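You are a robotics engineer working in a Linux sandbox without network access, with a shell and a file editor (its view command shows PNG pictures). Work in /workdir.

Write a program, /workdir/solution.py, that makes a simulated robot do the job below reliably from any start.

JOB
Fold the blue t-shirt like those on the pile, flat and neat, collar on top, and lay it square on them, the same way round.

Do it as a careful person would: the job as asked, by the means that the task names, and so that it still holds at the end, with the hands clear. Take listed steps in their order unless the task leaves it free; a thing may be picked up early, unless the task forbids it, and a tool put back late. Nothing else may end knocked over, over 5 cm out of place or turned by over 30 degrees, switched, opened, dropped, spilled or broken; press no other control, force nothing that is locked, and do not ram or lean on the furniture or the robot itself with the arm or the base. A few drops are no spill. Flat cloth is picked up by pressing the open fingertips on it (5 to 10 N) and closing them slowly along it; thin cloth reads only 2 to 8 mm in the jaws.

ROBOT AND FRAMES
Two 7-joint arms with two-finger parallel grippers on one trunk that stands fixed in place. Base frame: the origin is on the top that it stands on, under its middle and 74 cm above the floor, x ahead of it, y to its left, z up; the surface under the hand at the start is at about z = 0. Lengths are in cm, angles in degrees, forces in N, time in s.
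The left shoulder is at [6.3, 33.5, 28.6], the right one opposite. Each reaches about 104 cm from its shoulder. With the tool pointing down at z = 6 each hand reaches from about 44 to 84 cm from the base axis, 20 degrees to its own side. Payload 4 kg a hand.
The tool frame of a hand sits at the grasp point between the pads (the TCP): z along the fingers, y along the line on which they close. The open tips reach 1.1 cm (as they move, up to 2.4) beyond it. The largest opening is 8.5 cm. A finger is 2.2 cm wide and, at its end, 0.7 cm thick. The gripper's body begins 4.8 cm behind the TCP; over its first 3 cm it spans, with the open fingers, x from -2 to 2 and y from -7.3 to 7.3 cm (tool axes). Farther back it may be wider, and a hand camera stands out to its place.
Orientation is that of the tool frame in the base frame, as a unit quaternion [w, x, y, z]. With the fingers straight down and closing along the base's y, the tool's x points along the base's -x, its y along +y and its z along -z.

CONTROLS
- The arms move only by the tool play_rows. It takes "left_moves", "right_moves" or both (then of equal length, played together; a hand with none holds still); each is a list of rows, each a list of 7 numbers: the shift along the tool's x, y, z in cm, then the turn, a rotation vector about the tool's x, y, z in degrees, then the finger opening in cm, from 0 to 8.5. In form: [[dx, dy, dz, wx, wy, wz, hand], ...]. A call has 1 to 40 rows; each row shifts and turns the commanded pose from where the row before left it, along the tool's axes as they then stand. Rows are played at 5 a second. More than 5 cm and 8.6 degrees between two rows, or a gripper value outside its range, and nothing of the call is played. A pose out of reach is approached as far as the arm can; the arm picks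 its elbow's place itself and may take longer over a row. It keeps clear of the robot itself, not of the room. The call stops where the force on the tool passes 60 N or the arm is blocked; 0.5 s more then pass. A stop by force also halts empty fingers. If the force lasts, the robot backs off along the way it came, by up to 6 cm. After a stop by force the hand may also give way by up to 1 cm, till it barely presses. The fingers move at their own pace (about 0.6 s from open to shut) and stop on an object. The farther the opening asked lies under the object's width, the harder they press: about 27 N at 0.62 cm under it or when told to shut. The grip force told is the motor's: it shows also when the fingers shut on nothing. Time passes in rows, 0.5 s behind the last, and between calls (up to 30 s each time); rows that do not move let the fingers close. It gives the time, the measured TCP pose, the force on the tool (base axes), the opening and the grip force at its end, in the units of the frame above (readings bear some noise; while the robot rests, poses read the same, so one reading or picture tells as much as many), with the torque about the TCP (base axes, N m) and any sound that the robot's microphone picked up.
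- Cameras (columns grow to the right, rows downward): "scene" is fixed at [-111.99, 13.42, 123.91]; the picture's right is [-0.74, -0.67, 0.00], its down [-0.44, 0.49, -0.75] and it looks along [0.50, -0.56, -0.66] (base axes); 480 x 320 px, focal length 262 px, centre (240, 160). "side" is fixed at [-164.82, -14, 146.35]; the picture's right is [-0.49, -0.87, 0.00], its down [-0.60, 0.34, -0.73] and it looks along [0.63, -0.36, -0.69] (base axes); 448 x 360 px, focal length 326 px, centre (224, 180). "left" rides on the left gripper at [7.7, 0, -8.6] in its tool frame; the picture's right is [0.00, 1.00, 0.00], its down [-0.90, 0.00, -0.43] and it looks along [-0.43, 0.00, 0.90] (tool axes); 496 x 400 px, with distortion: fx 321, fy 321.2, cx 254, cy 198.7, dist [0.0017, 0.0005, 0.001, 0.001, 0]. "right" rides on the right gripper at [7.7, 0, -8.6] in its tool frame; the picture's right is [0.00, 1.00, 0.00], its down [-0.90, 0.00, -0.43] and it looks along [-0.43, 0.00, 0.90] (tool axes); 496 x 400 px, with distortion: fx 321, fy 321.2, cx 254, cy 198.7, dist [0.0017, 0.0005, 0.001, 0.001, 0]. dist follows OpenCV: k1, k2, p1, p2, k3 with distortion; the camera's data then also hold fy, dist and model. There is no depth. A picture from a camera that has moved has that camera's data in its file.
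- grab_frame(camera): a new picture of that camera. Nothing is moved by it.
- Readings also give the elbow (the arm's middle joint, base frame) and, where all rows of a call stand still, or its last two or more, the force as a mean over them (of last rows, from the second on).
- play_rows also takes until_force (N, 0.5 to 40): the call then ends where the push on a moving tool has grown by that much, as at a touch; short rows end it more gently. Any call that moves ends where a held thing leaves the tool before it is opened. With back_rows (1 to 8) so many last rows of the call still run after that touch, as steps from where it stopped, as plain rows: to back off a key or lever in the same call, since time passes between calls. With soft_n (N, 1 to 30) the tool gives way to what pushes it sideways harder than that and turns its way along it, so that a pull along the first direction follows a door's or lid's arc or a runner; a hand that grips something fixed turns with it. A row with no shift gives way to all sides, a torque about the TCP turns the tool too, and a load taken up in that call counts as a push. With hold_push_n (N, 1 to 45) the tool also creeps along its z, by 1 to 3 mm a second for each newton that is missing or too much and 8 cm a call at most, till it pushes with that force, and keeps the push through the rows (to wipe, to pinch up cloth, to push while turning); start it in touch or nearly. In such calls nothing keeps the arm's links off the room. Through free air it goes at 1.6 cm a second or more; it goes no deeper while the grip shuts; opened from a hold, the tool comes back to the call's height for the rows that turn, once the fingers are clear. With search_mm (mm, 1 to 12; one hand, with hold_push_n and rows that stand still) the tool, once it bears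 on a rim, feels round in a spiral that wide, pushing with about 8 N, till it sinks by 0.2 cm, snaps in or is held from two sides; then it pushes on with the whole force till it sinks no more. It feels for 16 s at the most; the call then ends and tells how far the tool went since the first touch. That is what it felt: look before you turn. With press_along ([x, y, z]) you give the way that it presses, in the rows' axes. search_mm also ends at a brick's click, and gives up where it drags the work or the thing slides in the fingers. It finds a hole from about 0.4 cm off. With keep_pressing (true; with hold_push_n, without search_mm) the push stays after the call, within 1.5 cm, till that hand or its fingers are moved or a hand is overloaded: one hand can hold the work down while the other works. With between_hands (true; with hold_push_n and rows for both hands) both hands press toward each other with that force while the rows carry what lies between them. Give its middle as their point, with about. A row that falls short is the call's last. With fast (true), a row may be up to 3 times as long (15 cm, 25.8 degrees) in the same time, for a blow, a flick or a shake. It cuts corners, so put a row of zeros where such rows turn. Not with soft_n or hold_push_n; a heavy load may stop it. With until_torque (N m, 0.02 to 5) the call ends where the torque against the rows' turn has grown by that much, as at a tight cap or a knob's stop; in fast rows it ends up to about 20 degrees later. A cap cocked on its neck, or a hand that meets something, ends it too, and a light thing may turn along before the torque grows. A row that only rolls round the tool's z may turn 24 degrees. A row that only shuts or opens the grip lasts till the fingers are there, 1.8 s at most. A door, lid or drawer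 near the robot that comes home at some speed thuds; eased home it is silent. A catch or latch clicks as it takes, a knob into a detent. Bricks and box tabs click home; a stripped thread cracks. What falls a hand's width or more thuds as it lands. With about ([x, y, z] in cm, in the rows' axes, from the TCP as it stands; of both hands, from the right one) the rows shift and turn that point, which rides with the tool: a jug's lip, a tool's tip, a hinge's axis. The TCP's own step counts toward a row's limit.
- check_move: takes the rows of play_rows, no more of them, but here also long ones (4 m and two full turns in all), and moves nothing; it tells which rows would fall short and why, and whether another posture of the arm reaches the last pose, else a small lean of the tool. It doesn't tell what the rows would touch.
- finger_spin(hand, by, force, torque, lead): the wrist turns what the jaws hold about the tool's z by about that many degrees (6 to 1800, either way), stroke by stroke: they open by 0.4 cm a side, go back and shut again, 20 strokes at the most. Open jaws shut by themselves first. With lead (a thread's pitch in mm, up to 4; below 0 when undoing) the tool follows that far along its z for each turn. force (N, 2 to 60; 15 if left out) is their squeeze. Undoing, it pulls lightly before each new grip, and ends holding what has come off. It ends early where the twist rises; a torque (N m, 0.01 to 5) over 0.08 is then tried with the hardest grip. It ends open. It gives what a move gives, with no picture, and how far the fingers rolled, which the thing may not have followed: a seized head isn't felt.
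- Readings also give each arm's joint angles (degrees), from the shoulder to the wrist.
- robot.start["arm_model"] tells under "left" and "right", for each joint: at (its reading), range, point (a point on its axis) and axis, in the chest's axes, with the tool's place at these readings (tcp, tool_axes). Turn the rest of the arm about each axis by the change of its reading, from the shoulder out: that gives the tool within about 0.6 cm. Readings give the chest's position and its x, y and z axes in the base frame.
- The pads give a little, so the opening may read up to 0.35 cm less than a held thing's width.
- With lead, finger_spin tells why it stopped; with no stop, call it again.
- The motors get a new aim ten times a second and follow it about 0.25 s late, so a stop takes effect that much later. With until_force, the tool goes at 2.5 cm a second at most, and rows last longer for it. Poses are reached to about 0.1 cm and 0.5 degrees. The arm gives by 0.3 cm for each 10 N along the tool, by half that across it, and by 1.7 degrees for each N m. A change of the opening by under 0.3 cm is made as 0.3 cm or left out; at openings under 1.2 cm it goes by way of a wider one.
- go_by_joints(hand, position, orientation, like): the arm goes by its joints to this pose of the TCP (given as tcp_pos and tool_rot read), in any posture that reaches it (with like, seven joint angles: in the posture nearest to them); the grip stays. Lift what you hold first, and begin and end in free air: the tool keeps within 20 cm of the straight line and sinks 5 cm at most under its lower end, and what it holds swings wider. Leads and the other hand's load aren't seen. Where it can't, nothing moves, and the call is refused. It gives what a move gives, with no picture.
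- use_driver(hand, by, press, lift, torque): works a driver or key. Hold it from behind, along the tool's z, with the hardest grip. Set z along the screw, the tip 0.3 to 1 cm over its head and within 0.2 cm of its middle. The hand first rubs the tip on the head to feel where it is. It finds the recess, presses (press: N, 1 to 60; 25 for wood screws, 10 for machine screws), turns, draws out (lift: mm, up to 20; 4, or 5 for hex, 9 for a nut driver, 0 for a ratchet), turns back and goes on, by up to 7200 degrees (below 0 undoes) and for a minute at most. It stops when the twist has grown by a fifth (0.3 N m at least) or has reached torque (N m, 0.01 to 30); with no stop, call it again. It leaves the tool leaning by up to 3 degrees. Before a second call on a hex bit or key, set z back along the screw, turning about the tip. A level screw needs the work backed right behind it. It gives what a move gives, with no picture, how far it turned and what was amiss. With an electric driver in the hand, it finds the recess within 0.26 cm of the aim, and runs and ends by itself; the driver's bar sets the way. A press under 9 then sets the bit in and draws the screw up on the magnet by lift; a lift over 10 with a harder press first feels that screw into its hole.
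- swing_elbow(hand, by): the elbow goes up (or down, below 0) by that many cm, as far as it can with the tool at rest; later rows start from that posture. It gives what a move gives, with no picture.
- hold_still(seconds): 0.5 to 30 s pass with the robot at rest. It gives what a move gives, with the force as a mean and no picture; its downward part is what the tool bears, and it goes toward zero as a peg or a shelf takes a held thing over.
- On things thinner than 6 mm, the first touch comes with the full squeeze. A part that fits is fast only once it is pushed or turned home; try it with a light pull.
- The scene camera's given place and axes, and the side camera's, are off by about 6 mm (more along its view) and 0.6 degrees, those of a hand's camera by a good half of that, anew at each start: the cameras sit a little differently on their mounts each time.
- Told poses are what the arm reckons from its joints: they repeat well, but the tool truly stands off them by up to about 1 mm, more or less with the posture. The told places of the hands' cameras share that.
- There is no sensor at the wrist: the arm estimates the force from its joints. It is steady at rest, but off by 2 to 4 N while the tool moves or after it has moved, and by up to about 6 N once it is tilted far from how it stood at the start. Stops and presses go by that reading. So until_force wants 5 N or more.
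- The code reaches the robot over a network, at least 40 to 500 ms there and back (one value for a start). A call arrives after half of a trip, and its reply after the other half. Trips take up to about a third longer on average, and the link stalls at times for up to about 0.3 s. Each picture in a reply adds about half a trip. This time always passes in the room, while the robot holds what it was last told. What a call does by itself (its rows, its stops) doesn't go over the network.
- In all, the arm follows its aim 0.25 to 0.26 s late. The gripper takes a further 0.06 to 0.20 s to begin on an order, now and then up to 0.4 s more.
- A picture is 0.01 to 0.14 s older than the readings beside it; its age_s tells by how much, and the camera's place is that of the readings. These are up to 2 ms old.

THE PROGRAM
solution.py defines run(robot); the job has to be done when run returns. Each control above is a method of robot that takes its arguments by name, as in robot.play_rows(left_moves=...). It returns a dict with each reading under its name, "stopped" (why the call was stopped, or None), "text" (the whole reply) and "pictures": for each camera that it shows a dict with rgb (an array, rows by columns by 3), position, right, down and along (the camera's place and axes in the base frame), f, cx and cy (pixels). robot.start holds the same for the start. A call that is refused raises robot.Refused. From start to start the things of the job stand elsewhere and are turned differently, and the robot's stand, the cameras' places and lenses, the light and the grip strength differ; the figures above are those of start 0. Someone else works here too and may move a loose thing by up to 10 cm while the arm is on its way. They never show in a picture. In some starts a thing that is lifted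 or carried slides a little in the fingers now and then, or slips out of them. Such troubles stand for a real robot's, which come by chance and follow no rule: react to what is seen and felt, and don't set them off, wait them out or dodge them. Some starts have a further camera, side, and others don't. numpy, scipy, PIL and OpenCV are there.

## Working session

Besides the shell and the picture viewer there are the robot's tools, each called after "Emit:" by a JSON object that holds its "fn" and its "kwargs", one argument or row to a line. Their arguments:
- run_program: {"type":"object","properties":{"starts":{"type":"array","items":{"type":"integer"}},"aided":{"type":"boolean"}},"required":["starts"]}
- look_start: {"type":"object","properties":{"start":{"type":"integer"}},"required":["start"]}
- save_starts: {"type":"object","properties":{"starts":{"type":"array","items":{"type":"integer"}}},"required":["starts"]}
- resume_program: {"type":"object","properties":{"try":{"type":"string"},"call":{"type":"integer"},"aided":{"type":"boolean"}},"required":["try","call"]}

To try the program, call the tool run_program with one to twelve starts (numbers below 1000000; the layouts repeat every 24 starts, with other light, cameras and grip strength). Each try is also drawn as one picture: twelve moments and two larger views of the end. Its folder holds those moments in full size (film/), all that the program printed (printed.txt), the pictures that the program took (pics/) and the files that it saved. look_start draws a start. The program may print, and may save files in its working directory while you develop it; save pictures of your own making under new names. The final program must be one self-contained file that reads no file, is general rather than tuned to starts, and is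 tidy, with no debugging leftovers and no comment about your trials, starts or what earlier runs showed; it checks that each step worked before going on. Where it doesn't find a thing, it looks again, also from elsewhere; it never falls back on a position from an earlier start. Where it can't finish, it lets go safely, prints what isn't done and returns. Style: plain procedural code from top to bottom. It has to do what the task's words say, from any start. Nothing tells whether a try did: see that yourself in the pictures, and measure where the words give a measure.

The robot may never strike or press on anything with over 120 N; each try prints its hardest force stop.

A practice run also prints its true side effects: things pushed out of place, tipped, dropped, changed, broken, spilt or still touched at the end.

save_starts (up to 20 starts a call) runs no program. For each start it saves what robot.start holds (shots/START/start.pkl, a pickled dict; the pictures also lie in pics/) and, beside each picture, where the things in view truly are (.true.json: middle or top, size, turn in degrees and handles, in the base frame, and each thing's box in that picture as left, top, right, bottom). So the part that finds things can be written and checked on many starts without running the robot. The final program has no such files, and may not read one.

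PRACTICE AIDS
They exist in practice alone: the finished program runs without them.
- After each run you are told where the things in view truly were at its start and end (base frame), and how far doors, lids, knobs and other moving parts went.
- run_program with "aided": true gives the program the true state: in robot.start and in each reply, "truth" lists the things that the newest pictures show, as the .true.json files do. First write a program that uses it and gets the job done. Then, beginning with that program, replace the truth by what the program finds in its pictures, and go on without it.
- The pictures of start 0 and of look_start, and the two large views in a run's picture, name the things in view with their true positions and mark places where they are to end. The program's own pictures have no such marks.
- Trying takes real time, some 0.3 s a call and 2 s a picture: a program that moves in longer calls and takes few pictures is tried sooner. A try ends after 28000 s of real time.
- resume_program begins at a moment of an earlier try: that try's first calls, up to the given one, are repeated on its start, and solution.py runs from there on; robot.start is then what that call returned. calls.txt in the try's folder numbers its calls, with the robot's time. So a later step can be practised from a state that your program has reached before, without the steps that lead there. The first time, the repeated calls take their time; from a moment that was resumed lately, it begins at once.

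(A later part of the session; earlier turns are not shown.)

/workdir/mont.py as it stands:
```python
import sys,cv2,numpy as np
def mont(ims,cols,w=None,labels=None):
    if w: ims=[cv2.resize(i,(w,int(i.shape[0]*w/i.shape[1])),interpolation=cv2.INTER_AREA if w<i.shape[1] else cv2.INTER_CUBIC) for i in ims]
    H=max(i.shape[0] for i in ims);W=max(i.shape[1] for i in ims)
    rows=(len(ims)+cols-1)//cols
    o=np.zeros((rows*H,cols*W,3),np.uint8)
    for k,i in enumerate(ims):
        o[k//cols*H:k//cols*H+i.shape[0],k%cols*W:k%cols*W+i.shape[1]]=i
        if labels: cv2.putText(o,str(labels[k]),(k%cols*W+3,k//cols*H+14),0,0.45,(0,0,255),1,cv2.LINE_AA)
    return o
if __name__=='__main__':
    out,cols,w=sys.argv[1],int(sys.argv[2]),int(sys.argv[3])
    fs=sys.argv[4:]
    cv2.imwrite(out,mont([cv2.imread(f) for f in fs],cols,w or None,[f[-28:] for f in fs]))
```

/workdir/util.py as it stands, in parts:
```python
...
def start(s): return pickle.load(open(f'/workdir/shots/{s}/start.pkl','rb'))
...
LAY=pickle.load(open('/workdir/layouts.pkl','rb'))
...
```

```bash
cd /workdir && for f in e1.py e4.py e7.py e8.py e9.py fake.py fk.py; do echo "#### $f"; cat $f; done
```

```text
#### e1.py


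def hem_corner(cams, near, reach=8):
    v = top_view(cams, near, 22, 0.2)
    found = []
    for b in blobs(v['blue'], 30):
        found += square_corners(*outline(v, b))
    found = [c for c in found if np.linalg.norm(c['tip'] - near) < reach]
    print('   corners', [(UW(c['tip']), round(c['flaw'], 2)) for c in found])
    return min(found, key=lambda c: c['flaw']) if found else None

def run(robot):
    begin(robot)
    P = robot.start['pictures']
    n, D = find_wall([P['left'], P['right']])
    tr = robot.start['truth']
    pile = max((t for t in tr if t['name'].startswith('folded')), key=lambda t: t['centre'][2])
    table(heading(n), D, pile['centre'])
    shirt = [t for t in tr if t['name'] == 'blue t-shirt'][0]
    A, B = [np.array(c[:2]) for c in shirt['own_corners'][:2]]
    print('wall', heading(n), D, 'A', UW(A), 'B', UW(B), 'R', UW(SHOULDER['right']), 'pole', UW([0, 0]), 'L', UW(SHOULDER['left']))
    ang = TB['ang']
    yaws = np.arange(-120, 400, 15.0)
    pr = view_pose('right', np.array(pile['centre'][:2]), 50, yaws[abs(yaws - state['pose']['right'][5]) < 100])
    pl = view_pose('left', (A + B) / 2 + 4 * n, 52, yaws[abs(yaws - state['pose']['left'][5]) < 130], pr)
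    travel({'left': [pl], 'right': [pr]}, {'left': 8.5, 'right': 8.5}, 9)
    cl = picture('left'); picture('right')
    a = hem_corner([cl], A); b = hem_corner([cl], B)
    spot = lambda c: c['tip'] + 2.8 * (c['back'] + c['ahead'])
    pa = spot(a) if a else A + 4 * unit(shirt['centre'][:2] - A)
    pb = spot(b) if b else B + 4 * unit(shirt['centre'][:2] - B)
    park = carry_pose('right', T(-2, 58, 35), state['pose']['right'][5])
    gl = level_pose('left', np.r_[pa, 2.4], np.arange(-90, 200, 5.0), park, like=60)
    up = lambda p, d: moved(p, -d * rotation(p).apply([0, 0, 1]))
    travel({'left': [moved(gl, [0, 0, 30]), moved(gl, [0, 0, 14])], 'right': [park, park]}, None, 9)
    a = hem_corner([picture('left')], A) or a
    if a: gl[:2] = spot(a)
    pinch({'left': gl})
    gr = level_pose('right', np.r_[pb, 2.4], np.arange(-60, 300, 5.0), like=80)
    ua, wa = UW(gl)[:2]
    wait = carry_pose('left', T(ua + 6, wa - 8, 12), gl[5] + 20, beside=moved(gr, [0, 0, 10]))
    gr = level_pose('right', np.r_[pb, 2.4], np.arange(-60, 300, 5.0), wait, like=80)
    travel({'left': [moved(gl, [0, 0, 6]), wait]})
    mid = carry_pose('right', T(35, 55, 35), (gr[5] + park[5]) / 2, wait)
    travel({'right': [mid, moved(gr, [0, 0, 14])]}, None, 9)
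    b = hem_corner([picture('right')], B) or b
    if b: gr[:2] = spot(b)
    snap('scene')
    pinch({'right': gr})
    ub, wb = UW(gr)[:2]
    pole = UW([0, 0]); uc = 56.0 if pole[1] > 55 else min(42.0, pole[0] - 30)
    yl, yr = wait[5] - ang, gr[5] - ang
    el, er = min(yl + 120, 230), min(yr + 220, 290)
    um = (ua + ub) / 2
    ways = [((ua + 6, wa - 10, 16, yl), (ub - 2, wb, 10, yr))]
    for k, (t, z, wm) in enumerate([(50, 22, 34), (90, 32, 30), (135, 44, 28), (180, 58, 24)]):
        c, s = np.cos(np.radians(t)), np.sin(np.radians(t)); f = t / 180; u = um + (uc - um) * f; r = 17 + 4 * f
        ways.append(((u - r * c, wm - r * s, z, yl + (el - yl) * f), (u + r * c, wm + r * s, z, yr + (er - yr) * f)))
    ways += [((uc + 21.5, 14, 82, el), (uc - 21.5, 14, 82, er))]
    travel(pair(ways))
    snap('scene', 'side')
    ways = [((uc + 21.5, w, z, el), (uc - 21.5, w, z, er)) for w, z in [(6, 78), (6, 69), (20, 54), (33, 40), (46, 26), (49, 18)]]
    travel(pair(ways))
    snap('scene')
    ways = [((uc + 21.5, w, z, el), (uc - 21.5, w, z, er)) for w, z in [(49, 6)]]
    travel(pair(ways))
    play({h: [state['pose'][h]] * 2 for h in HANDS}, {h: 4.0 for h in HANDS})
    pr = view_pose('right', T(uc - 5, 24), 55, [ang + 180])
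    pl = carry_pose('left', T(uc + 30, 25, 45), ang + 120, pr)
    travel({'left': [moved(state['pose']['left'], [0, 0, 15]), pl], 'right': [moved(state['pose']['right'], [0, 0, 15]), pr]}, {h: [4.0] * 0 or 8.5 for h in HANDS}, 9)
    snap('right', 'scene')
#### e4.py


def grasp_line(pl, pr, gap=4.0, leans={}):
    along = heading(pl - pr); g = {}
    for h, p in (('left', pl), ('right', pr)):
        yaws = along + np.arange(-360, 541, 180)
        g[h] = level_pose(h, np.r_[p, 2.4], yaws, g.get('left'), like=state['pose'][h][5])
        if h in leans: g[h][3:5] = leans[h] * direction(along)
        g[h][:2] -= tip_of(g[h])[:2] - p
    travel({h: [moved(g[h], [0, 0, 10])] for h in HANDS}, {h: gap for h in HANDS}, 8)
    pinch(g, gap)
    return g

def overview(u=40, w=22):
    pr = view_pose('right', T(u, w), 55, [TB['ang'] + 180])
    pl = carry_pose('left', T(72, 18, 38), state['pose']['left'][5], pr)
    travel({'left': [pl], 'right': [pr]}, {h: 8.5 for h in HANDS}, 9)
    snap('right', 'scene')

def run(robot):
    table(45, 44.125, (56.8, -60.3)); begin(robot)
    O = T(39.7, 2.3); Y = unit(T(40.6, 22.3) - O); X = -left_of(Y)
    S = lambda x, y, z=None: O + x * X + y * Y if z is None else np.r_[O + x * X + y * Y, z]
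    g = grasp_line(S(20, 34.5), S(-20, 34.5))
    carry(g, [(S(20, y, z), S(-20, y, z), None) for y, z in [(33, 4), (22, 17), (6, 32)]])
    snap('scene', 'side')
    carry(g, [(S(20, y, z), S(-20, y, z), t) for y, z, t in [(6, 30, None), (20, 16, None), (31, 5, -20 * Y), (34.5, 1, -30 * Y)]], 3.5)
    let_go()
    overview()
    g = grasp_line(S(13.5, 7.5), S(13.5, 31.5))
    L = lambda u, z, t=None: (T(u, 10.5, z), T(u, 34.5, z), t)
    carry(g, [L(52, 5), L(46, 20), L(45, 52)])
    snap('scene', 'side')
    carry(g, [L(44, 50), L(21, 27), L(34, 14), L(44, 4.5, -20 * X), L(47.5, 1, -30 * X)], 3.5)
    let_go()
    overview(34)
    snap('side')
#### e7.py

def run(robot):
    table(45, 44.125, (56.8, -60.3)); begin(robot)
    O = T(40.5, 2.6); Y = unit(T(40.5, 22.3) - O); X = -left_of(Y)
    S = lambda x, y: O + x * X + y * Y
    g = grasp_line(S(13.5, 7.5), S(13.5, 31.5))
    PY = -direction(42); PX_ = -left_of(PY); PO = np.array([56.8, -60.3]) - 18.6 * PY
    def Q(xl, xr, z, t=0, zl=None):
        l = np.r_[PO + xl * PX_ + 8.3 * PY, z if zl is None else zl]
        r = np.r_[PO + xr * PX_ + (8.3 + np.sqrt(24 ** 2 - (xl - xr) ** 2)) * PY, z]
        print(UW(l), round(np.linalg.norm(l - SHOULDER['left']), 1))
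        return l, r, t * PX_
    L = lambda u, z: (T(u, 10.1, z), T(u, 34.1, z), NONE)
    carry(g, [L(52, 5), L(46, 20), L(42, 50), Q(18, 18, 52)])
    hold(0.5)
    snap('scene', 'side')
    carry(g, [Q(14, 14, 49.5), Q(4, 2, 46), Q(0.5, -6, 38), Q(0, -10, 30)], 4)
    snap('scene', 'side')
    carry(g, [Q(0, -7, 25), Q(3, 0, 19, -20), Q(10, 10, 10, -30), Q(13.5, 13.5, 5.5, -40)], 3.5)
    let_go()
    overview(0, 46, [135, 180, 225])
#### e8.py

def tug(a, b, across, gap=4.0):
    yaws = heading(across) + 90 + np.arange(-360, 541, 180)
    g = level_pose('right', np.r_[a, 3.9], yaws, state['pose']['left'])
    go({'right': moved(g, [0, 0, 12])}, gap)
    pinch({'right': g}, gap, 3.9)
    p = state['pose']['right']
    travel({'right': [moved(p, [0, 0, 1.5]), moved(p, np.r_[b - a, 1.5]), moved(p, np.r_[b - a, 0.3])]}, None, 2)
    let_go(['right'])
    go({'right': view_pose('right', T(0, 46), 55, [135, 180, 225])}, 8.5)
    snap('right', 'side')

def run(robot):
    table(45, 44.125, (56.8, -60.3)); begin(robot)
    U = T(1, 0) - T(0, 0)
    tug(T(-10.3, 58), T(-12, 63), U)
    tug(T(-8.7, 34), T(-13.5, 37), U)
#### e9.py

def run(robot):
    table(45, 44.125, (56.8, -60.3)); begin(robot)
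    stereo(35, 20)
    go({'right': np.r_[T(28, 35, 14), 0, 0, 225]}, 3.0)
    for u, w in ((26, 36), (31, 36), (24.5, 31), (37, 35.5), (44, 35.5)):
        press(u, w, h=0.8)
    stereo(35, 20)
#### fake.py
# kinematic stand-in for the robot: checks rows and prints strains
import sys,json,numpy as np,importlib
from util import *
from scipy.spatial.transform import Rotation as R
class Fake:
    class Refused(Exception): pass
    def __init__(s,n):
        s.start=start(n);tr=[]
        for c in ('scene','side','left','right'):
            try: tr+=json.load(open(f'shots/{n}/pics/000_{c}.true.json'))['things']
            except Exception: pass
        s.start['truth']=tr;s.r=dict(s.start);s.t=0
    def play_rows(s,fast=False,**k):
        r=dict(s.r);n=0
        for h in ('left','right'):
            rows=k.get(h+'_moves')
            if not rows: continue
            n=len(rows);assert n<=40
            p=np.array(r[h+'_tcp_pos'],float);q=R.from_quat(np.roll(r[h+'_tool_rot'],-1))
            for x in rows:
                m=3 if fast else 1
                assert np.linalg.norm(x[:3])<=5*m and np.linalg.norm(x[3:6])<=8.6*m and 0<=x[6]<=8.5,x
                p=p+q.apply(x[:3]);q=q*R.from_rotvec(x[3:6],degrees=True)
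            r[h+'_tcp_pos']=p.tolist();r[h+'_tool_rot']=np.roll(q.as_quat(),1).tolist();r[h+'_opening']=max(.36,x[6])
            import solution as S;r[h+'_elbow']=S.arm_joints(h,S.state['pose'][h][None])[0][0].tolist()
        s.t+=n*.2+.7;r['t']=round(s.t,1);s.r=r;return r
    def swing_elbow(s,**k): return s.r
    def hold_still(s,seconds): s.t+=seconds;return s.r
    def grab_frame(s,camera):
        if camera not in s.start['pictures']: raise s.Refused()
        return {'pictures':s.start['pictures']}
if __name__=='__main__':
    import solution
    for n in sys.argv[1:]:
        print('=====',n);solution.TB.clear();solution.run(Fake(int(n)))
#### fk.py
# fake run from the end of a try: fk.py RUN  (takes poses from its last printed lines)
import sys,re,glob,numpy as np,solution as S
from fake import Fake
run=sorted(glob.glob(f'runs/{sys.argv[1]}*'))[-1];s=int(run.split('start')[1])
L=[l for l in open(run+'/printed.txt') if ' l:[' in l][int(sys.argv[2]) if len(sys.argv)>2 else -1]
f=Fake(s%24);S.table(45,44.125,(56.8,-60.3))
for h in S.HANDS:
    m=re.search(h[0]+r':(\[.*?\]) (\[.*?\])',L);a,b=eval(m[1]),eval(m[2]);p=np.r_[S.T(*a),b]
    f.start[h+'_tcp_pos']=p[:3].tolist();f.start[h+'_tool_rot']=np.roll(S.rotation(p).as_quat(),1).tolist()
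    az=S.heading(p[:3]-31*S.rotation(p).apply([0,0,1])-S.SHOULDER[h]);j=list(f.start[h+'_joint angles']);j[6]=(p[5]-az-180)*(1 if h=='right' else -1);f.start[h+'_joint angles']=j
f.r=dict(f.start);S.run(f)
```

```bash
cd /workdir && ls runs | tail -30 && cat show.py orth.py util.py lay.py t2.py hmap.py && python3 lay.py && nproc && free -g
```

```text
003_start0
004_start24
005_start24
006_start24
007_start24
008_start24
009_start24
010_start15
010_start24
010_start5
011_start5
012_start5
013_start5
014_start5
015_start5
016_start5
017_start5
018_start5
import sys,glob,os,cv2,numpy as np,json
from util import *
# show.py run cols [first] [last]: scene/side pictures are cropped to the work area
run=sorted(glob.glob(f'runs/{sys.argv[1]}*'))[-1];cols=int(sys.argv[2])
fs=sorted(glob.glob(run+'/pics/*.png'));fs=[f for f in fs if not os.path.basename(f).startswith('000')]
a=int(sys.argv[3]) if len(sys.argv)>3 else 0;b=int(sys.argv[4]) if len(sys.argv)>4 else 9999
fs=[f for f in fs if a<=int(os.path.basename(f)[:3])<=b]
if len(sys.argv)>5: fs=[f for f in fs if any(k in os.path.basename(f) for k in sys.argv[5].split(','))]
ims=[]
for f in fs:
    c=loadpic(f);im=c['rgb'][...,::-1]
    if 'dist' not in c:
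        uv,z=proj(c,[35,-22,25]);r=c['f']*58/z;s=400/(2*r)
        im=cv2.warpAffine(np.ascontiguousarray(im),np.array([[s,0,248-s*uv[0]],[0,s,200-s*uv[1]]]),(496,400),flags=cv2.INTER_CUBIC)
    ims.append(np.ascontiguousarray(im))
cv2.imwrite('v/a.png',mont(ims,cols,int(os.environ.get('W',400)),[os.path.basename(f) for f in fs]))
import sys,glob,os
from util import *
run=sorted(glob.glob(f'runs/{sys.argv[1]}*'))[-1];s=int(run.split('start')[1]);z=float(sys.argv[2])
fs=[glob.glob(f'{run}/pics/{int(n):03d}_*.png')[0] for n in sys.argv[3:]]
kw=eval(os.environ.get('KW','{}'))
cv2.imwrite('v/a.png',mont([tortho(loadpic(f),s,z,**kw) for f in fs],int(os.environ.get('C',min(2,len(fs)))),None,[os.path.basename(f) for f in fs]))
import numpy as np,cv2,pickle,json
from mont import mont
def proj(c,P):
    d=np.asarray(P,float)-np.asarray(c['position'])
    z=d@np.asarray(c['along']);x=d@np.asarray(c['right'])/z;y=d@np.asarray(c['down'])/z
    if 'dist' in c:
        k1,k2,p1,p2,k3=c['dist'];r=x*x+y*y;g=1+k1*r+k2*r*r+k3*r**3
        x,y=x*g+2*p1*x*y+p2*(r+2*x*x),y*g+p1*(r+2*y*y)+2*p2*x*y
    return np.stack([c['cx']+c['f']*x,c['cy']+c.get('fy',c['f'])*y],-1),z
def ortho(c,x0=-40,x1=100,y0=-100,y1=70,s=4,z=0):
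    # rows: x from x1 down to x0; cols: y from y1 to y0
    X,Y=np.meshgrid(np.arange(x1,x0,-1/s),np.arange(y1,y0,-1/s),indexing='ij')
    uv,d=proj(c,np.stack([X,Y,np.full_like(X,z)],-1))
    uv[d<1]=-1000
    uv=uv.astype(np.float32)
    return cv2.remap(np.ascontiguousarray(c['rgb'][...,::-1]),uv[...,0],uv[...,1],cv2.INTER_LINEAR)
def grid(im,x0=-40,x1=100,y0=-100,y1=70,s=4,step=20):
    for x in range(int(np.ceil(x0/step))*step,int(x1)+1,step):
        for y in range(int(np.ceil(y0/step))*step,int(y1)+1,step):
            cv2.drawMarker(im,(int((y1-y)*s),int((x1-x)*s)),(0,0,255),0,6)
        cv2.putText(im,str(x),(0,int((x1-x)*s)),0,.35,(0,255,255))
    for y in range(int(np.ceil(y0/step))*step,int(y1)+1,step): cv2.putText(im,str(y),(int((y1-y)*s),10),0,.35,(0,255,255))
    return im
def start(s): return pickle.load(open(f'/workdir/shots/{s}/start.pkl','rb'))
def loadpic(path):
    c=json.load(open(path[:-4]+'.json'));c['rgb']=cv2.imread(path)[...,::-1].copy();return c
LAY=pickle.load(open('/workdir/layouts.pkl','rb'))
def tframe(s):
    L=LAY[s%24];a=45 if L['a']>20 else 0;D=45 if a else 65
    n=np.array([np.cos(np.radians(a)),np.sin(np.radians(a)),0]);t=np.array([-n[1],n[0],0]);u0=np.array(L['pile']['centre'])@t
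    return lambda u,w,z:(np.asarray(u)[...,None]+u0)*t+(D-np.asarray(w)[...,None])*n+[0,0,z]
def tortho(c,s,z=1,u0=-22,u1=90,w0=-3,w1=72,k=8,g=True):
    U,W=np.meshgrid(np.arange(u1,u0,-1/k),np.arange(w0,w1,1/k))
    uv,d=proj(c,tframe(s)(U,W,z));uv[d<1]=-1000;uv=uv.astype(np.float32)
    im=cv2.remap(np.ascontiguousarray(c['rgb'][...,::-1]),uv[...,0],uv[...,1],cv2.INTER_CUBIC)
    if g:
        for u in range(int(np.ceil(u0/10))*10,int(u1)+1,10):
            cv2.putText(im,str(u),(int((u1-u)*k)-8,12),0,.4,(0,255,255))
            for w in range(int(np.ceil(w0/10))*10,int(w1),10): cv2.drawMarker(im,(int((u1-u)*k),int((w-w0)*k)),(0,0,255),0,6)
        for w in range(int(np.ceil(w0/10))*10,int(w1),10): cv2.putText(im,str(w),(0,int((w-w0)*k)+4),0,.4,(0,255,255))
    return im
from util import *
for s in range(24):
    L=LAY[s];a=45 if L['a']>20 else 0;D=45 if a else 65
    n=np.array([np.cos(np.radians(a)),np.sin(np.radians(a)),0]);t=np.array([-n[1],n[0],0]);c=np.array(L['pile']['centre']);u0=c@t
    UW=lambda p:(round(np.array(p)@t-u0),round(D-np.array(p)@n))
    yaw=L['pile']['yaw'] if 'yaw' in L['pile'] else None
    pw=UW(c)[1];l=UW([6.3,33.5,0])
    print(s,'AB'[a>0],'pile w',pw,'R',UW([6.3,-33.5,0]),'pole',UW([0,0,0]),'L',l,'Lreach',round(np.linalg.norm([l[0]-12,l[1]-pw-17,22])),{k:v for k,v in L['pile'].items() if k not in('centre','box','name')} if s<2 else '')
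import sys;from util import *
import core as C
ims=[]
for s in [int(a) for a in sys.argv[1:]]:
    P=start(s)['pictures']
    for k in P: P[k]['position']=np.array(P[k]['position'])
    v=C.top_view([P['left'],P['right']],np.array([40,-25.]),65,1.0)
    im=v['rgb'][::-1,::-1,::-1].copy();e=cv2.Canny(v['blue'][::-1,::-1].astype(np.uint8)*255,50,100)>0;im[cv2.dilate(e.astype(np.uint8),None)>0]=(0,0,255)
    ims.append(im)
cv2.imwrite('v/a.png',mont(ims,6,270,sys.argv[1:]))
# hmap.py RUN u0 u1 w0 w1 zbase groups(comma lists of picture numbers)
import sys,glob
from util import *
run=sorted(glob.glob(f'runs/{sys.argv[1]}*'))[-1];s=int(run.split('start')[1]);u0,u1,w0,w1,zb=map(float,sys.argv[2:7])
k=8;out=[]
for grp in sys.argv[7:]:
    cams=[loadpic(glob.glob(f'{run}/pics/{int(n):03d}_*.png')[0]) for n in grp.split(',')]
    zs=np.arange(zb-0.5,zb+8,0.2);vol=[];rgbs=[]
    for z in zs:
        ims=[tortho(c,s,z,u0,u1,w0,w1,k,False).astype(np.float32) for c in cams]
        g=[np.log(i.sum(2)+20) for i in ims];g=[cv2.GaussianBlur(a,(0,0),1.2)-cv2.GaussianBlur(a,(0,0),10) for a in g]
        g=[a/np.sqrt(cv2.GaussianBlur(a*a,(0,0),6)+1e-4) for a in g]
        vol.append(cv2.GaussianBlur(np.var(g,0),(0,0),7));rgbs.append(np.median(ims,0))
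    vol=np.array(vol);i=vol.argmin(0);h=cv2.medianBlur(zs[i].astype(np.float32),5)-zb
    rgb=np.take_along_axis(np.array(rgbs),i[None,...,None],0)[0].astype(np.uint8)
    blue=(rgb[...,0].astype(int)-rgb[...,2]>15)
    col=cv2.applyColorMap(np.clip(h/7*255,0,255).astype(np.uint8),cv2.COLORMAP_TURBO);col[~blue]//=4
    for y in range(16,h.shape[0],28):
        for x in range(14,h.shape[1],32):
            if blue[y,x]: cv2.putText(col,f'{h[y,x]:.1f}',(x-12,y+4),0,.38,(0,0,0))
    print(np.percentile(h[blue],[5,25,50,75,95]).round(1));out+=[rgb,col]
cv2.imwrite('v/a.png',mont(out,4))
0 B pile w 48 R (51, 64) pole (79, 45) L (98, 17) Lreach 101 {'size': [28.6, 37.2, 2.0], 'yaw': -44.0, 'tilt': 0, 'foot_top_z': [2.0, 3.9]}
1 A pile w 45 R (24, 59) pole (58, 65) L (91, 59) Lreach 82 {'size': [28.6, 37.2, 2.0], 'yaw': -93.0, 'tilt': 0, 'foot_top_z': [2.0, 3.9]}
2 B pile w 49 R (55, 64) pole (83, 45) L (102, 17) Lreach 105 
3 A pile w 48 R (25, 59) pole (59, 65) L (92, 59) Lreach 83 
4 B pile w 47 R (56, 64) pole (84, 45) L (103, 17) Lreach 105 
5 B pile w 47 R (55, 64) pole (83, 45) L (102, 17) Lreach 104 
6 B pile w 48 R (51, 64) pole (79, 45) L (98, 17) Lreach 101 
7 B pile w 50 R (30, 64) pole (58, 45) L (78, 17) Lreach 86 
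8 A pile w 49 R (26, 59) pole (59, 65) L (92, 59) Lreach 83 
9 B pile w 47 R (55, 64) pole (84, 45) L (103, 17) Lreach 105 
10 A pile w 47 R (26, 59) pole (59, 65) L (93, 59) Lreach 84 
11 B pile w 43 R (51, 64) pole (79, 45) L (98, 17) Lreach 99 
12 B pile w 48 R (51, 64) pole (79, 45) L (98, 17) Lreach 101 
13 B pile w 42 R (51, 64) pole (79, 45) L (98, 17) Lreach 98 
14 B pile w 47 R (50, 64) pole (79, 45) L (98, 17) Lreach 100 
15 A pile w 42 R (26, 59) pole (59, 65) L (92, 59) Lreach 83 
16 B pile w 40 R (50, 64) pole (78, 45) L (98, 17) Lreach 97 
17 A pile w 47 R (25, 59) pole (59, 65) L (92, 59) Lreach 83 
18 B pile w 47 R (50, 64) pole (78, 45) L (98, 17) Lreach 100 
19 B pile w 44 R (50, 64) pole (78, 45) L (98, 17) Lreach 99 
20 A pile w 48 R (26, 59) pole (60, 65) L (93, 59) Lreach 84 
21 A pile w 48 R (25, 59) pole (59, 65) L (92, 59) Lreach 83 
22 B pile w 48 R (51, 64) pole (79, 45) L (98, 17) Lreach 101 
23 B pile w 48 R (51, 64) pole (79, 45) L (98, 17) Lreach 101 
2
               total        used        free      shared  buff/cache   available
Mem:               3           0           3           0           0           3
Swap:              0           0           0
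```

View /workdir/start0/pics/000_scene.png

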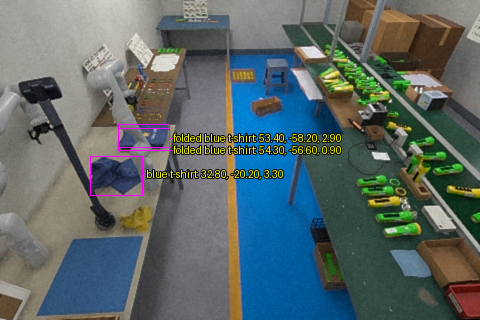

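```bash
cd /workdir && ls runs/016_start5/pics runs/013_start5/pics runs/010_start5/pics | tr '\n' ' '; W=496 python3 show.py 016 3; cp v/a.png v/b.png; W=400 python3 show.py 013 4
```

```text
runs/010_start5/pics: 000_left.json 000_left.png 000_right.json 000_right.png 000_scene.json 000_scene.png 000_side.json 000_side.png 002_left.json 002_left.png 003_right.json 003_right.png 006_left.json 006_left.png 012_right.json 012_right.png 013_scene.json 013_scene.png 017_scene.json 017_scene.png 018_side.json 018_side.png 021_scene.json 021_scene.png 026_right.json 026_right.png 027_scene.json 027_scene.png  runs/013_start5/pics: 032_scene.json 032_scene.png 033_side.json 033_side.png 038_right.json 038_right.png 039_scene.json 039_scene.png 044_scene.json 044_scene.png 045_side.json 045_side.png 051_right.json 051_right.png 052_scene.json 052_scene.png 053_side.json 053_side.png  runs/016_start5/pics: 040_scene.json 040_scene.png 047_scene.json 047_scene.png 048_side.json 048_side.png 051_scene.json 051_scene.png 052_side.json 052_side.png 057_right.json 057_right.png 058_scene.json 058_scene.png 059_side.json 059_side.png 
```

View /workdir/v/b.png

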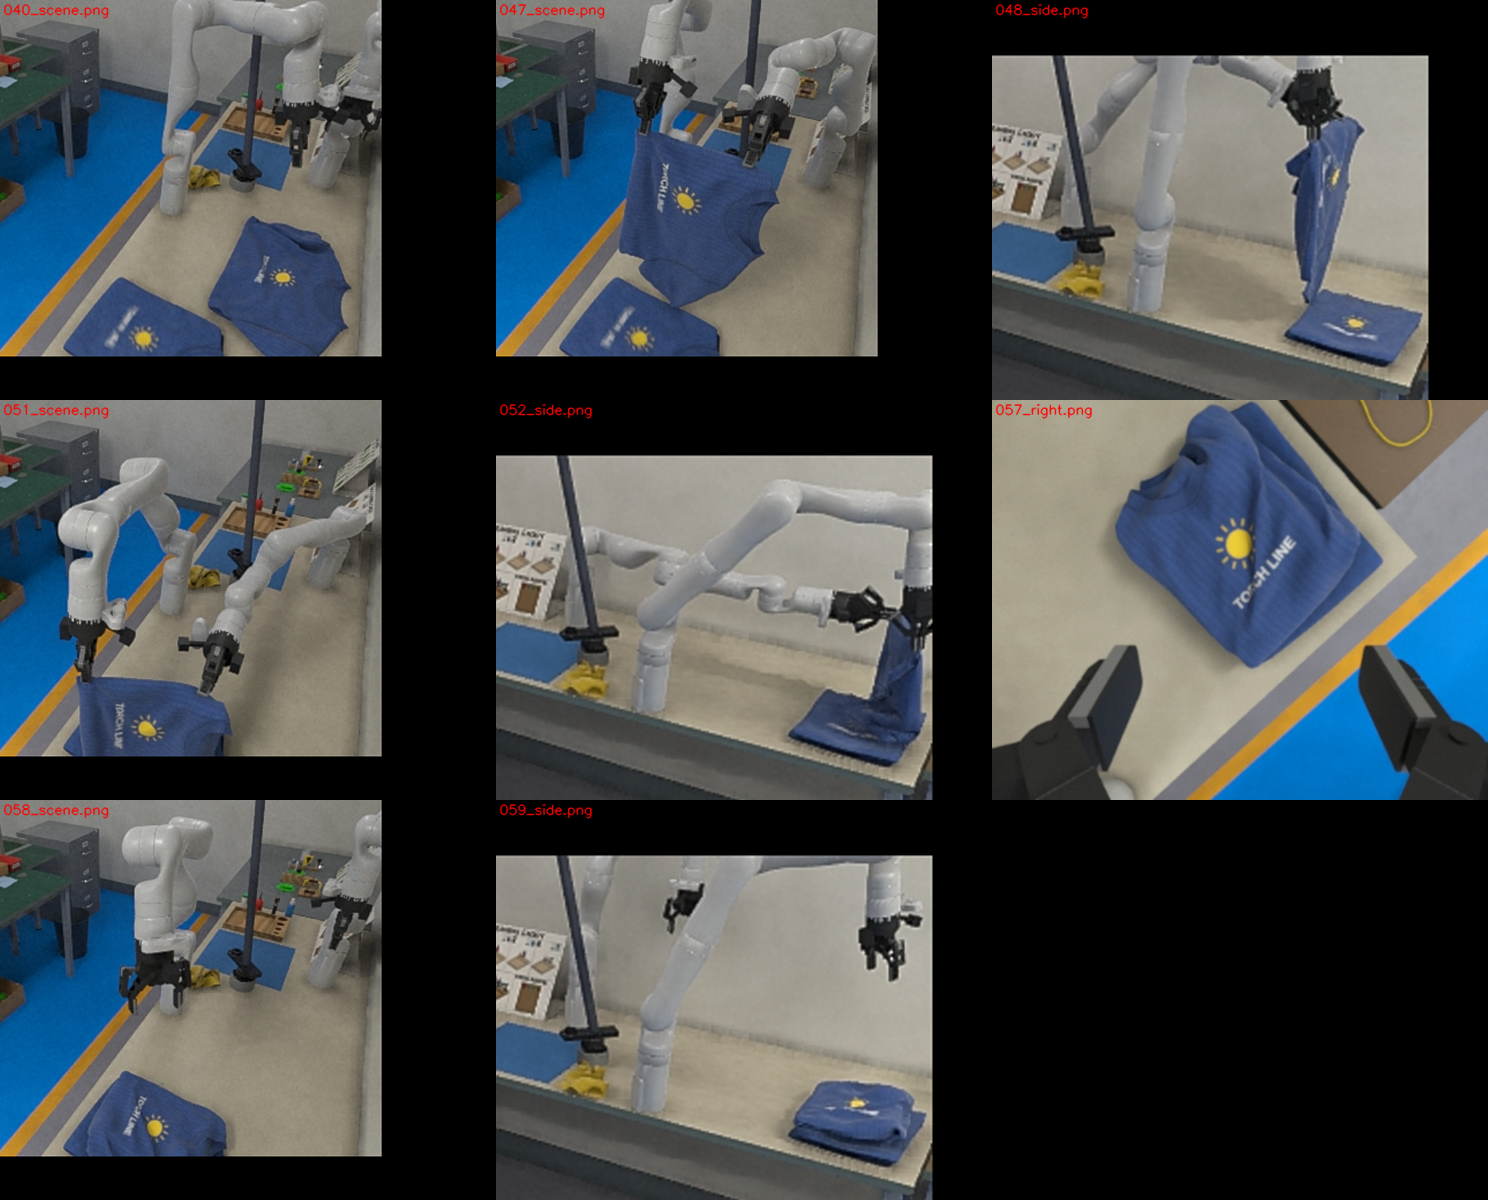

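View /workdir/v/a.png

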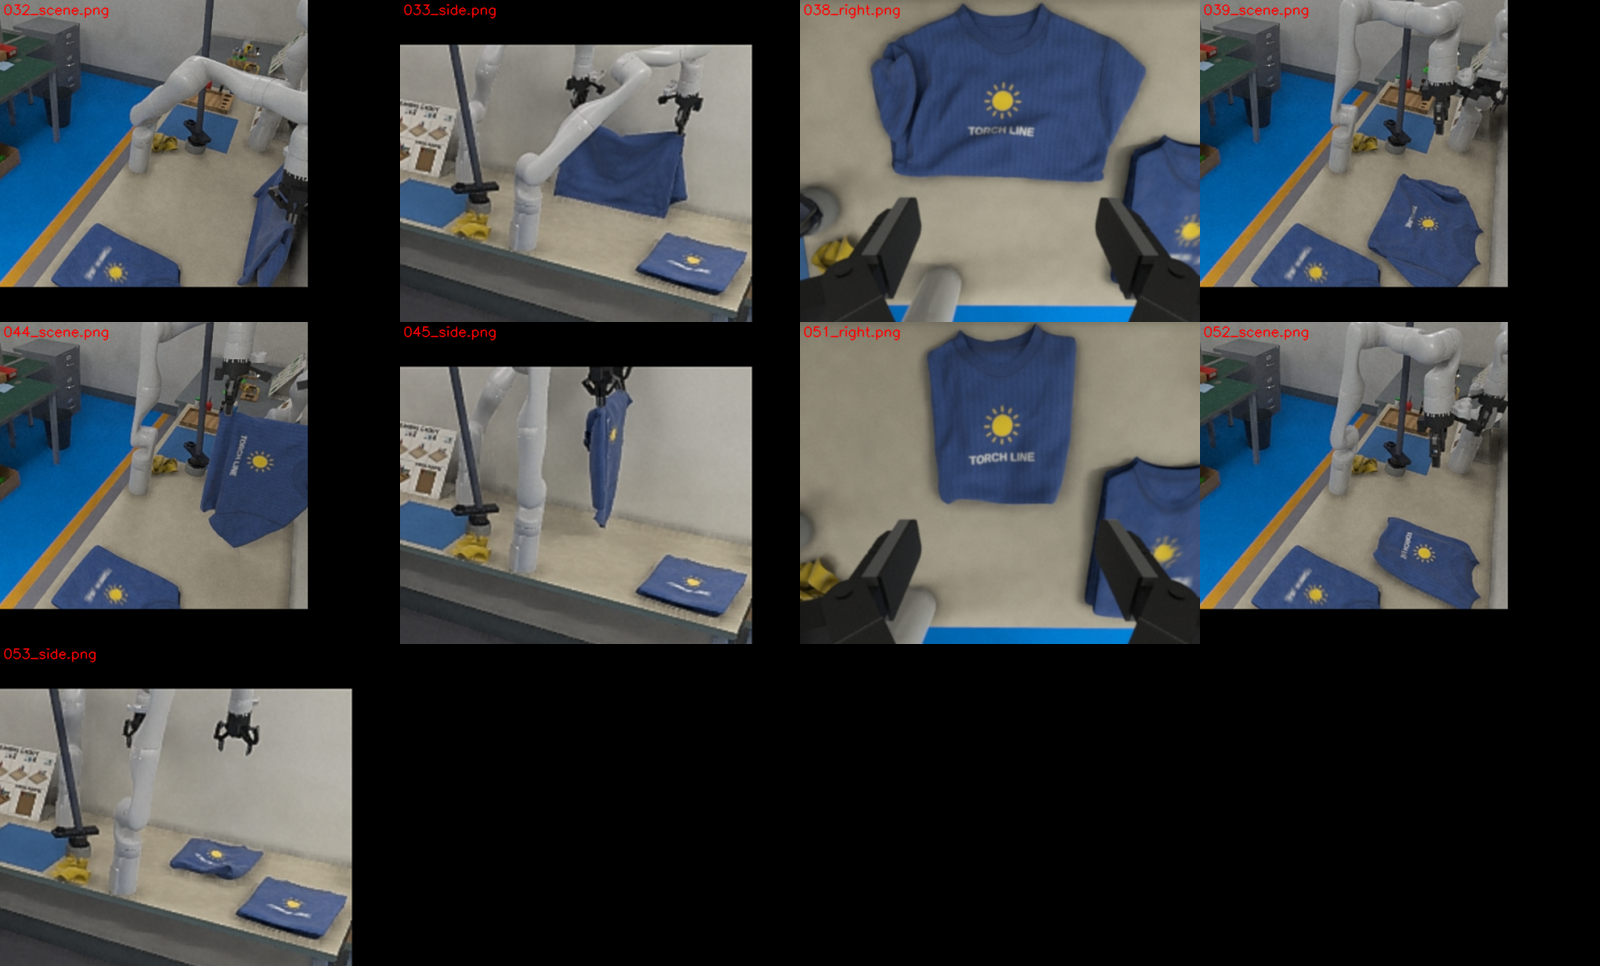

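```bash
cd /workdir && cat runs/010_start15/printed.txt | cut -c1-220; cat runs/010_start5/printed.txt | cut -c1-220 | head -60
```

```text
wall 0.5 64.125 A [22.2, 42.6] B [58.9, 46.5] R [26.2, 58.4, 28.6] pole [59.2, 64.1] L [92.1, 57.8, 28.6]
[2s t=2.0] play  l:[45.5, 37.8, 41.8] [-8, -13, 60] Fz2.1 o8.5 r:[4.9, 38.4, 39.8] [-7, -13, 60] Fz0.9 o8.5
      J [81, 24, 40, 62, -30, 95, 72] dE6 c0 [13, -7, 38, 97, 19, 90, -95] dE4 c0
   own [[22.2, 42.6, 0.2], [58.9, 46.5, 0.2], [50.2, 23.7, 0.1], [38.0, 24.8, 0.1]] neck [41.9, 30.2, 7.3] open 0.25 top 13.2
   corners [([22.3, 42.9], np.float64(0.44))]
   corners [([58.5, 46.7], np.float64(0.24))]
[5s t=5.0] play  l:[27.8, 42.4, 33.2] [-1, -4, 78] Fz2.4 o8.5 r:[-1.9, 58.1, 34.9] [0, 0, 60] Fz-0.4 o8.5 left hand out of reach, approached as far as the arm can: row 3 (row 3: joint 4 at its end (1 is at the shoulder);
      J [76, 59, 38, 3, -39, 115, 27] dE1 c77 [9, -30, 63, 104, 26, 90, -69] dE22 c0
   corners [([22.2, 42.6], np.float64(0.46))]
[28s t=10.9] play  l:[26.2, 42.3, 2.7] [0, -3, 80] Fz3.4 o0.35 r:[-1.9, 58.0, 34.9] [0, 0, 60] Fz-0.1 o8.5
      J [90, 68, 40, 52, -40, 69, 43] dE9 c0 [9, -29, 63, 104, 26, 90, -69] dE21 c0
[43s t=13.1] play  l:[32.2, 34.6, 11.9] [-25, -25, 100] Fz-1.0 o0.35 r:[-1.9, 58.0, 34.9] [0, 0, 60] Fz0.0 o8.5
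      J [65, 54, 26, 72, -62, 71, 61] dE7 c0 [9, -29, 63, 104, 26, 90, -69] dE21 c0
[82s t=18.2] play  l:[32.2, 34.5, 11.9] [-25, -25, 100] Fz-0.5 o0.35 r:[22.8, 56.0, 34.9] [-9, -6, 72] Fz0.7 o8.5 right hand out of reach, approached as far as the arm can: row 4 (row 4: the arm would meet the robot's bo
      J [65, 54, 26, 72, -62, 71, 61] dE7 c0 [-87, -44, -16, 120, 0, 99, -33] dE37 c91
   own [[28.8, 33.7, 11.6], [58.6, 47.0, 0.4], [50.2, 23.7, 0.1], [38.0, 24.8, 0.1]] neck [41.8, 30.2, 7.3] open 0.21 top 13.1
   corners []
[99s t=20.2] play  l:[32.2, 34.5, 11.9] [-25, -25, 100] Fz-0.4 o0.35 r:[22.8, 56.5, 35.5] [-11, -5, 72] Fz16.7 o4.33 right hand out of reach, approached as far as the arm can: row 1 (row 1: the arm would meet the robot's
      J [65, 54, 26, 72, -62, 71, 61] dE7 c0 [-87, -43, -16, 119, 1, 100, -32] dE35 c86
[138s t=25.0] play stopped in row 1 (right hand): the arm was blocked (arm near the robot's body); the commanded pose is now the measured one l:[32.2, 34.5, 11.9] [-25, -25, 100] Fz0.5 o0.35 r:[22.7, 56.0, 35.1] [-10, -5
      J [42, 54, -20, 70, -24, 54, 40] dE7 c0 [-39, -36, -9, 120, 4, 101, -75] dE14 c2138
Traceback (most recent call last):
  File "solution.py", line 489, in run
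    travel(pair(ways))
    ~~~~~~^^^^^^^^^^^^
  File "solution.py", line 359, in travel
    play(steps_through(ways, pace), grips)
    ~~~~^^^^^^^^^^^^^^^^^^^^^^^^^^^^^^^^^^
  File "solution.py", line 355, in play
    raise Trouble("a move was stopped: %s" % reply["stopped"])
<run_path>.Trouble: a move was stopped: stopped in row 1 (right hand): the arm was blocked (arm near the robot's body); the commanded pose is now the measured one
wall 45.0 44.125 A [23.7, 52.0] B [59.3, 42.3] R [55.2, 63.2, 28.6] pole [82.8, 44.1] L [101.9, 16.5, 28.6]
[2s t=2.4] play  l:[46.2, 35.1, 41.2] [-5, -19, 75] Fz-0.3 o8.53 r:[4.0, 42.6, 39.8] [0, -15, 90] Fz2.0 o8.53
      J [61, 29, 11, 53, -21, 87, 52] dE1 c0 [-1, 32, 31, 50, -2, 94, -63] dE5 c0
   own [[23.7, 52.0, 0.2], [59.3, 42.3, 0.2], [42.9, 24.2, 0.1], [31.8, 29.6, 0.1]] neck [37.5, 33.3, 7.3] open 0.25 top 13.2
   corners [([23.6, 51.6], np.float64(0.32))]
   corners [([58.3, 42.2], np.float64(0.35))]
[6s t=6.4] play  l:[31.0, 47.1, 34.0] [1, -24, 91] Fz0.9 o8.53 r:[-2.0, 58.0, 35.0] [0, 0, 90] Fz0.7 o8.53 left hand out of reach, approached as far as the arm can: row 3 (row 3: joint 4 at its end (1 is at the shoulder)
      J [65, 61, 18, 4, -27, 93, 22] dE1 c62 [-30, 39, 26, 44, -16, 99, -42] dE4 c0
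   corners [([23.7, 51.6], np.float64(0.27))]
[27s t=12.1] play  l:[27.3, 50.0, 2.8] [2, -25, 95] Fz3.2 o0.24 r:[-2.0, 58.0, 35.0] [0, 0, 90] Fz0.8 o8.53
      J [71, 72, 16, 40, -30, 48, 32] dE3 c0 [-30, 39, 26, 44, -16, 99, -42] dE4 c0
[39s t=14.0] play  l:[33.3, 41.9, 11.9] [-22, -28, 115] Fz-0.1 o0.24 r:[-1.9, 58.0, 35.0] [0, 0, 90] Fz1.0 o8.53
      J [53, 62, 4, 48, -42, 66, 30] dE0 c0 [-30, 39, 26, 44, -16, 99, -42] dE4 c0
[61s t=17.6] play  l:[33.3, 42.0, 11.8] [-22, -28, 115] Fz-0.7 o0.24 r:[54.5, 43.0, 16.4] [-2, -15, 80] Fz1.0 o8.53
      J [53, 62, 4, 48, -42, 66, 30] dE0 c1 [26, 11, -31, 130, 14, 56, -167] dE4 c1
   own [[30.5, 44.3, 9.7], [59.3, 42.3, 0.2], [42.9, 24.2, 0.1], [31.8, 29.6, 0.1]] neck [37.5, 33.3, 7.3] open 0.2 top 13.1
   corners []
   own [[30.5, 44.3, 9.8], [59.3, 42.3, 0.2], [42.9, 24.2, 0.1], [31.8, 29.6, 0.1]] neck [37.5, 33.3, 7.3] open 0.2 top 13.1
[89s t=21.7] play  l:[33.3, 42.0, 11.9] [-22, -28, 115] Fz-0.9 o0.24 r:[54.5, 42.9, 2.8] [-3, -14, 80] Fz8.0 o0.27
      J [53, 62, 4, 48, -42, 66, 30] dE0 c0 [59, 33, 9, 140, 5, 21, -156] dE2 c0
[152s t=30.5] play  l:[63.6, 13.7, 81.8] [62, -16, 235] Fz-1.5 o0.24 r:[20.9, 13.8, 81.9] [71, 10, 300] Fz-0.1 o0.27
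      J [108, -2, 22, 40, 60, 99, -106] dE1 c0 [40, 12, 48, 37, -19, 63, 117] dE4 c1
   own [[62.0, 9.9, 80.7], [17.1, 10.5, 82.2], [14.1, 16.0, 28.4], [62.9, 19.9, 27.1]] neck [38.3, 15.6, 18.1] open 0.1 top 82.7
   own [[62.0, 9.9, 80.7], [17.2, 10.6, 82.2], [13.8, 16.7, 28.6], [63.9, 17.5, 27.0]] neck [38.3, 14.6, 18.1] open 0.1 top 82.7
[181s t=35.9] play  l:[63.5, 48.9, 17.9] [-9, -7, 235] Fz0.0 o0.24 r:[20.4, 48.8, 17.7] [4, 1, 300] Fz-0.1 o0.27
      J [93, 30, 22, 94, -27, 56, -115] dE5 c0 [9, 19, 43, 115, -22, 50, 167] dE7 c0
   own [[64.7, 47.7, 14.2], [18.0, 47.0, 13.9], [18.4, 21.3, 0.1], [61.9, 22.1, 0.1]] neck [40.2, 3.6, 0.4] open 0.64 top 17.2
[197s t=38.1] play  l:[63.5, 49.0, 6.0] [-10, -6, 235] Fz0.2 o0.24 r:[20.5, 48.9, 6.2] [4, 1, 300] Fz0.2 o0.27
      J [89, 41, 16, 100, -34, 42, -105] dE4 c0 [-16, 30, 13, 123, -22, 26, 166] dE3 c0
[204s t=39.6] play  l:[63.5, 49.0, 6.0] [-10, -6, 235] Fz-0.3 o4.05 r:[20.5, 48.9, 6.2] [4, 1, 300] Fz0.5 o3.97
      J [89, 41, 16, 100, -34, 42, -105] dE4 c0 [-15, 31, 13, 122, -22, 27, 166] dE3 c0
[214s t=43.0] play  l:[71.9, 25.0, 45.0] [0, 0, 165] Fz-1.2 o8.53 r:[37.2, 29.7, 44.7] [11, 10, 225] Fz-0.5 o8.53
      J [80, 0, 19, 81, 0, 100, -45] dE1 c0 [5, 0, -5, 83, -8, 85, 35] dE0 c0
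   own [[64.8, 47.7, 1.0], [18.2, 47.2, 0.8], [18.4, 21.3, 0.1], [61.9, 22.1, 0.1]] neck [40.2, 3.6, 0.4] open 0.69 top 4.3
```

```bash
cd /workdir && cat > t3.py <<'E'
from util import *
import glob
for s in range(24):
    th={}
    for f in glob.glob(f'shots/{s}/pics/*.true.json'):
        for t in json.load(open(f))['things']: th[t['name']+str(round(t['centre'][2]))]=t
    L=LAY[s];a=45 if L['a']>20 else 0;D=45 if a else 65
    n=np.array([np.cos(np.radians(a)),np.sin(np.radians(a)),0]);t=np.array([-n[1],n[0],0]);u0=np.array(L['pile']['centre'])@t
    UW=lambda p:(round(float(np.array(p)@t-u0),1),round(float(D-np.array(p)@n),1))
    out=[]
    for k,v in th.items():
        if k.startswith('folded'): out.append((UW(v['centre']),v['size'],round(v['yaw']+90-a,1)))
        elif k.startswith('blue t'): sh=v
    P=start(s)
    print(s,sorted(out),[UW(c) for c in sh['own_corners']][:2],P['left_tcp_pos'],P['right_tcp_pos'])
print(sh)
E
python3 t3.py
```

```text
0 [((0.0, 48.4), [28.6, 37.2, 2.0], 1.0), ((0.5, 46.6), [28.6, 37.2, 2.0], -1.0)] [(21.8, 45.6), (58.6, 48.2)] [54.29, -2.22, 30.07] [40.75, -47.64, 33.55]
1 [((-0.1, 43.5), [28.6, 37.2, 2.0], -6.0), ((0.0, 45.2), [28.6, 37.2, 2.0], -3.0)] [(24.5, 50.1), (60.6, 42.5)] [45.34, -7.54, 35.06] [37.58, -45.32, 36.23]
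2 [((0.0, 49.2), [28.6, 37.2, 2.0], -1.0), ((0.2, 47.5), [28.6, 37.2, 2.0], -4.0)] [(19.8, 44.6), (56.7, 45.6)] [45.97, -0.09, 37.37] [41.38, -62.86, 28.04]
3 [((0.0, 48.3), [28.6, 37.2, 2.0], 1.0), ((0.5, 46.6), [28.6, 37.2, 2.0], -1.0)] [(21.6, 45.6), (58.5, 45.0)] [54.26, -2.54, 29.36] [47.6, -60.91, 28.96]
4 [((0.0, 47.2), [28.6, 37.2, 2.0], 3.0), ((0.7, 45.6), [28.6, 37.2, 2.0], 0.0)] [(19.2, 44.0), (56.1, 44.2)] [45.53, -6.43, 37.36] [35.44, -51.72, 35.33]
5 [((-0.0, 45.8), [28.6, 37.2, 2.0], -5.0), ((0.0, 47.5), [28.6, 37.2, 2.0], -3.0)] [(23.7, 52.9), (59.3, 43.2)] [36.9, -7.36, 35.07] [46.43, -52.84, 33.0]
6 [((0.0, 48.4), [28.6, 37.2, 2.0], 1.0), ((0.5, 46.6), [28.6, 37.2, 2.0], -1.0)] [(22.3, 41.7), (59.0, 45.2)] [45.96, -1.2, 37.06] [42.96, -45.66, 34.09]
7 [((0.0, 49.7), [28.6, 37.2, 2.0], 1.0), ((0.4, 48.0), [28.6, 37.2, 2.0], -2.0)] [(20.8, 46.1), (57.3, 51.6)] [54.28, -0.61, 31.12] [35.74, -51.51, 34.14]
8 [((0.0, 48.9), [28.6, 37.2, 2.0], 1.0), ((0.6, 47.2), [28.6, 37.2, 2.0], -1.0)] [(25.7, 46.7), (62.6, 49.0)] [54.05, -5.55, 30.25] [37.51, -57.14, 33.59]
9 [((0.0, 46.6), [28.6, 37.2, 2.0], 1.0), ((0.6, 44.9), [28.6, 37.2, 2.0], -1.0)] [(22.9, 46.9), (59.9, 46.4)] [45.96, -2.28, 36.02] [42.88, -50.22, 30.7]
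10 [((0.0, 47.2), [28.6, 37.2, 2.0], 0.0), ((0.3, 45.5), [28.6, 37.2, 2.0], -3.0)] [(25.1, 46.0), (62.0, 48.1)] [45.8, -3.74, 37.37] [36.32, -51.0, 35.54]
11 [((0.0, 43.1), [28.6, 37.2, 2.0], 2.0), ((0.6, 41.5), [28.6, 37.2, 2.0], 0.0)] [(20.9, 50.7), (57.6, 47.1)] [45.2, -8.32, 30.05] [34.24, -52.83, 26.54]
12 [((0.0, 48.4), [28.6, 37.2, 2.0], 1.0), ((0.5, 46.6), [28.6, 37.2, 2.0], -1.0)] [(21.8, 46.4), (58.6, 47.9)] [45.53, -6.42, 37.38] [43.36, -45.35, 34.22]
13 [((0.0, 42.5), [28.6, 37.2, 2.0], 0.0), ((0.3, 40.8), [28.6, 37.2, 2.0], -3.0)] [(22.3, 47.2), (59.2, 45.4)] [53.89, -6.42, 28.78] [47.04, -48.98, 29.64]
14 [((0.0, 47.0), [28.6, 37.2, 2.0], -1.0), ((0.3, 45.3), [28.6, 37.2, 2.0], -3.0)] [(19.9, 49.1), (56.9, 48.3)] [45.95, -0.08, 37.36] [39.17, -42.77, 35.71]
15 [((0.0, 41.6), [28.6, 37.2, 2.0], 2.0), ((0.7, 40.0), [28.6, 37.2, 2.0], 0.0)] [(22.2, 43.2), (58.9, 47.4)] [45.73, -4.67, 37.32] [38.94, -49.13, 33.25]
16 [((0.0, 39.8), [28.6, 37.2, 2.0], -2.0), ((0.1, 38.1), [28.6, 37.2, 2.0], -4.0)] [(22.3, 47.7), (59.1, 44.4)] [45.86, -3.04, 37.36] [37.37, -49.85, 32.68]
17 [((0.0, 46.7), [28.6, 37.2, 2.0], 1.0), ((0.4, 45.0), [28.6, 37.2, 2.0], -2.0)] [(25.0, 47.7), (61.7, 51.4)] [45.71, -4.97, 36.65] [39.98, -41.43, 33.82]
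18 [((0.0, 46.6), [28.6, 37.2, 2.0], 0.0), ((0.4, 44.9), [28.6, 37.2, 2.0], -3.0)] [(21.4, 46.1), (58.3, 46.2)] [45.73, -4.84, 37.36] [42.52, -45.4, 32.14]
19 [((0.0, 44.1), [28.6, 37.2, 2.0], 0.0), ((0.4, 42.5), [28.6, 37.2, 2.0], -3.0)] [(20.4, 49.7), (57.4, 49.6)] [45.61, -5.98, 37.37] [37.73, -50.09, 34.08]
20 [((0.0, 47.7), [28.6, 37.2, 2.0], 1.0), ((0.5, 46.0), [28.6, 37.2, 2.0], -1.0)] [(22.4, 45.0), (59.3, 44.4)] [36.87, -7.35, 35.39] [41.72, -62.63, 28.34]
21 [((0.0, 48.3), [28.6, 37.2, 2.0], 1.0), ((0.5, 46.6), [28.6, 37.2, 2.0], -1.0)] [(22.7, 44.1), (59.5, 47.1)] [45.84, -2.89, 37.32] [41.0, -54.33, 30.95]
22 [((0.0, 48.4), [28.6, 37.2, 2.0], 1.0), ((0.5, 46.6), [28.6, 37.2, 2.0], -1.0)] [(22.1, 46.6), (59.0, 46.0)] [54.01, -5.82, 29.89] [41.79, -62.59, 31.02]
23 [((0.0, 48.4), [28.6, 37.2, 2.0], 2.0), ((0.6, 46.7), [28.6, 37.2, 2.0], 0.0)] [(21.8, 50.4), (58.3, 45.9)] [45.1, -8.78, 27.6] [43.76, -45.93, 33.02]
{'name': 'blue t-shirt', 'centre': [33.5, -22.7, 3.3], 'corners': [[12.5, -37.5, 1.8], [36.6, -44.2, 0.2], [45.1, -18.0, 5.5], [13.9, -15.2, 0.2]], 'top_z': 13.2, 'own_corners': [[36.6, -44.2, 0.2], [13.9, -15.2, 0.2], [37.8, -10.4, 0.1], [43.4, -21.4, 0.1]], 'lies_open': 0.25, 'neck': [36.8, -21.0, 7.3], 'box': [-2, -5, 269, 158]}
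```

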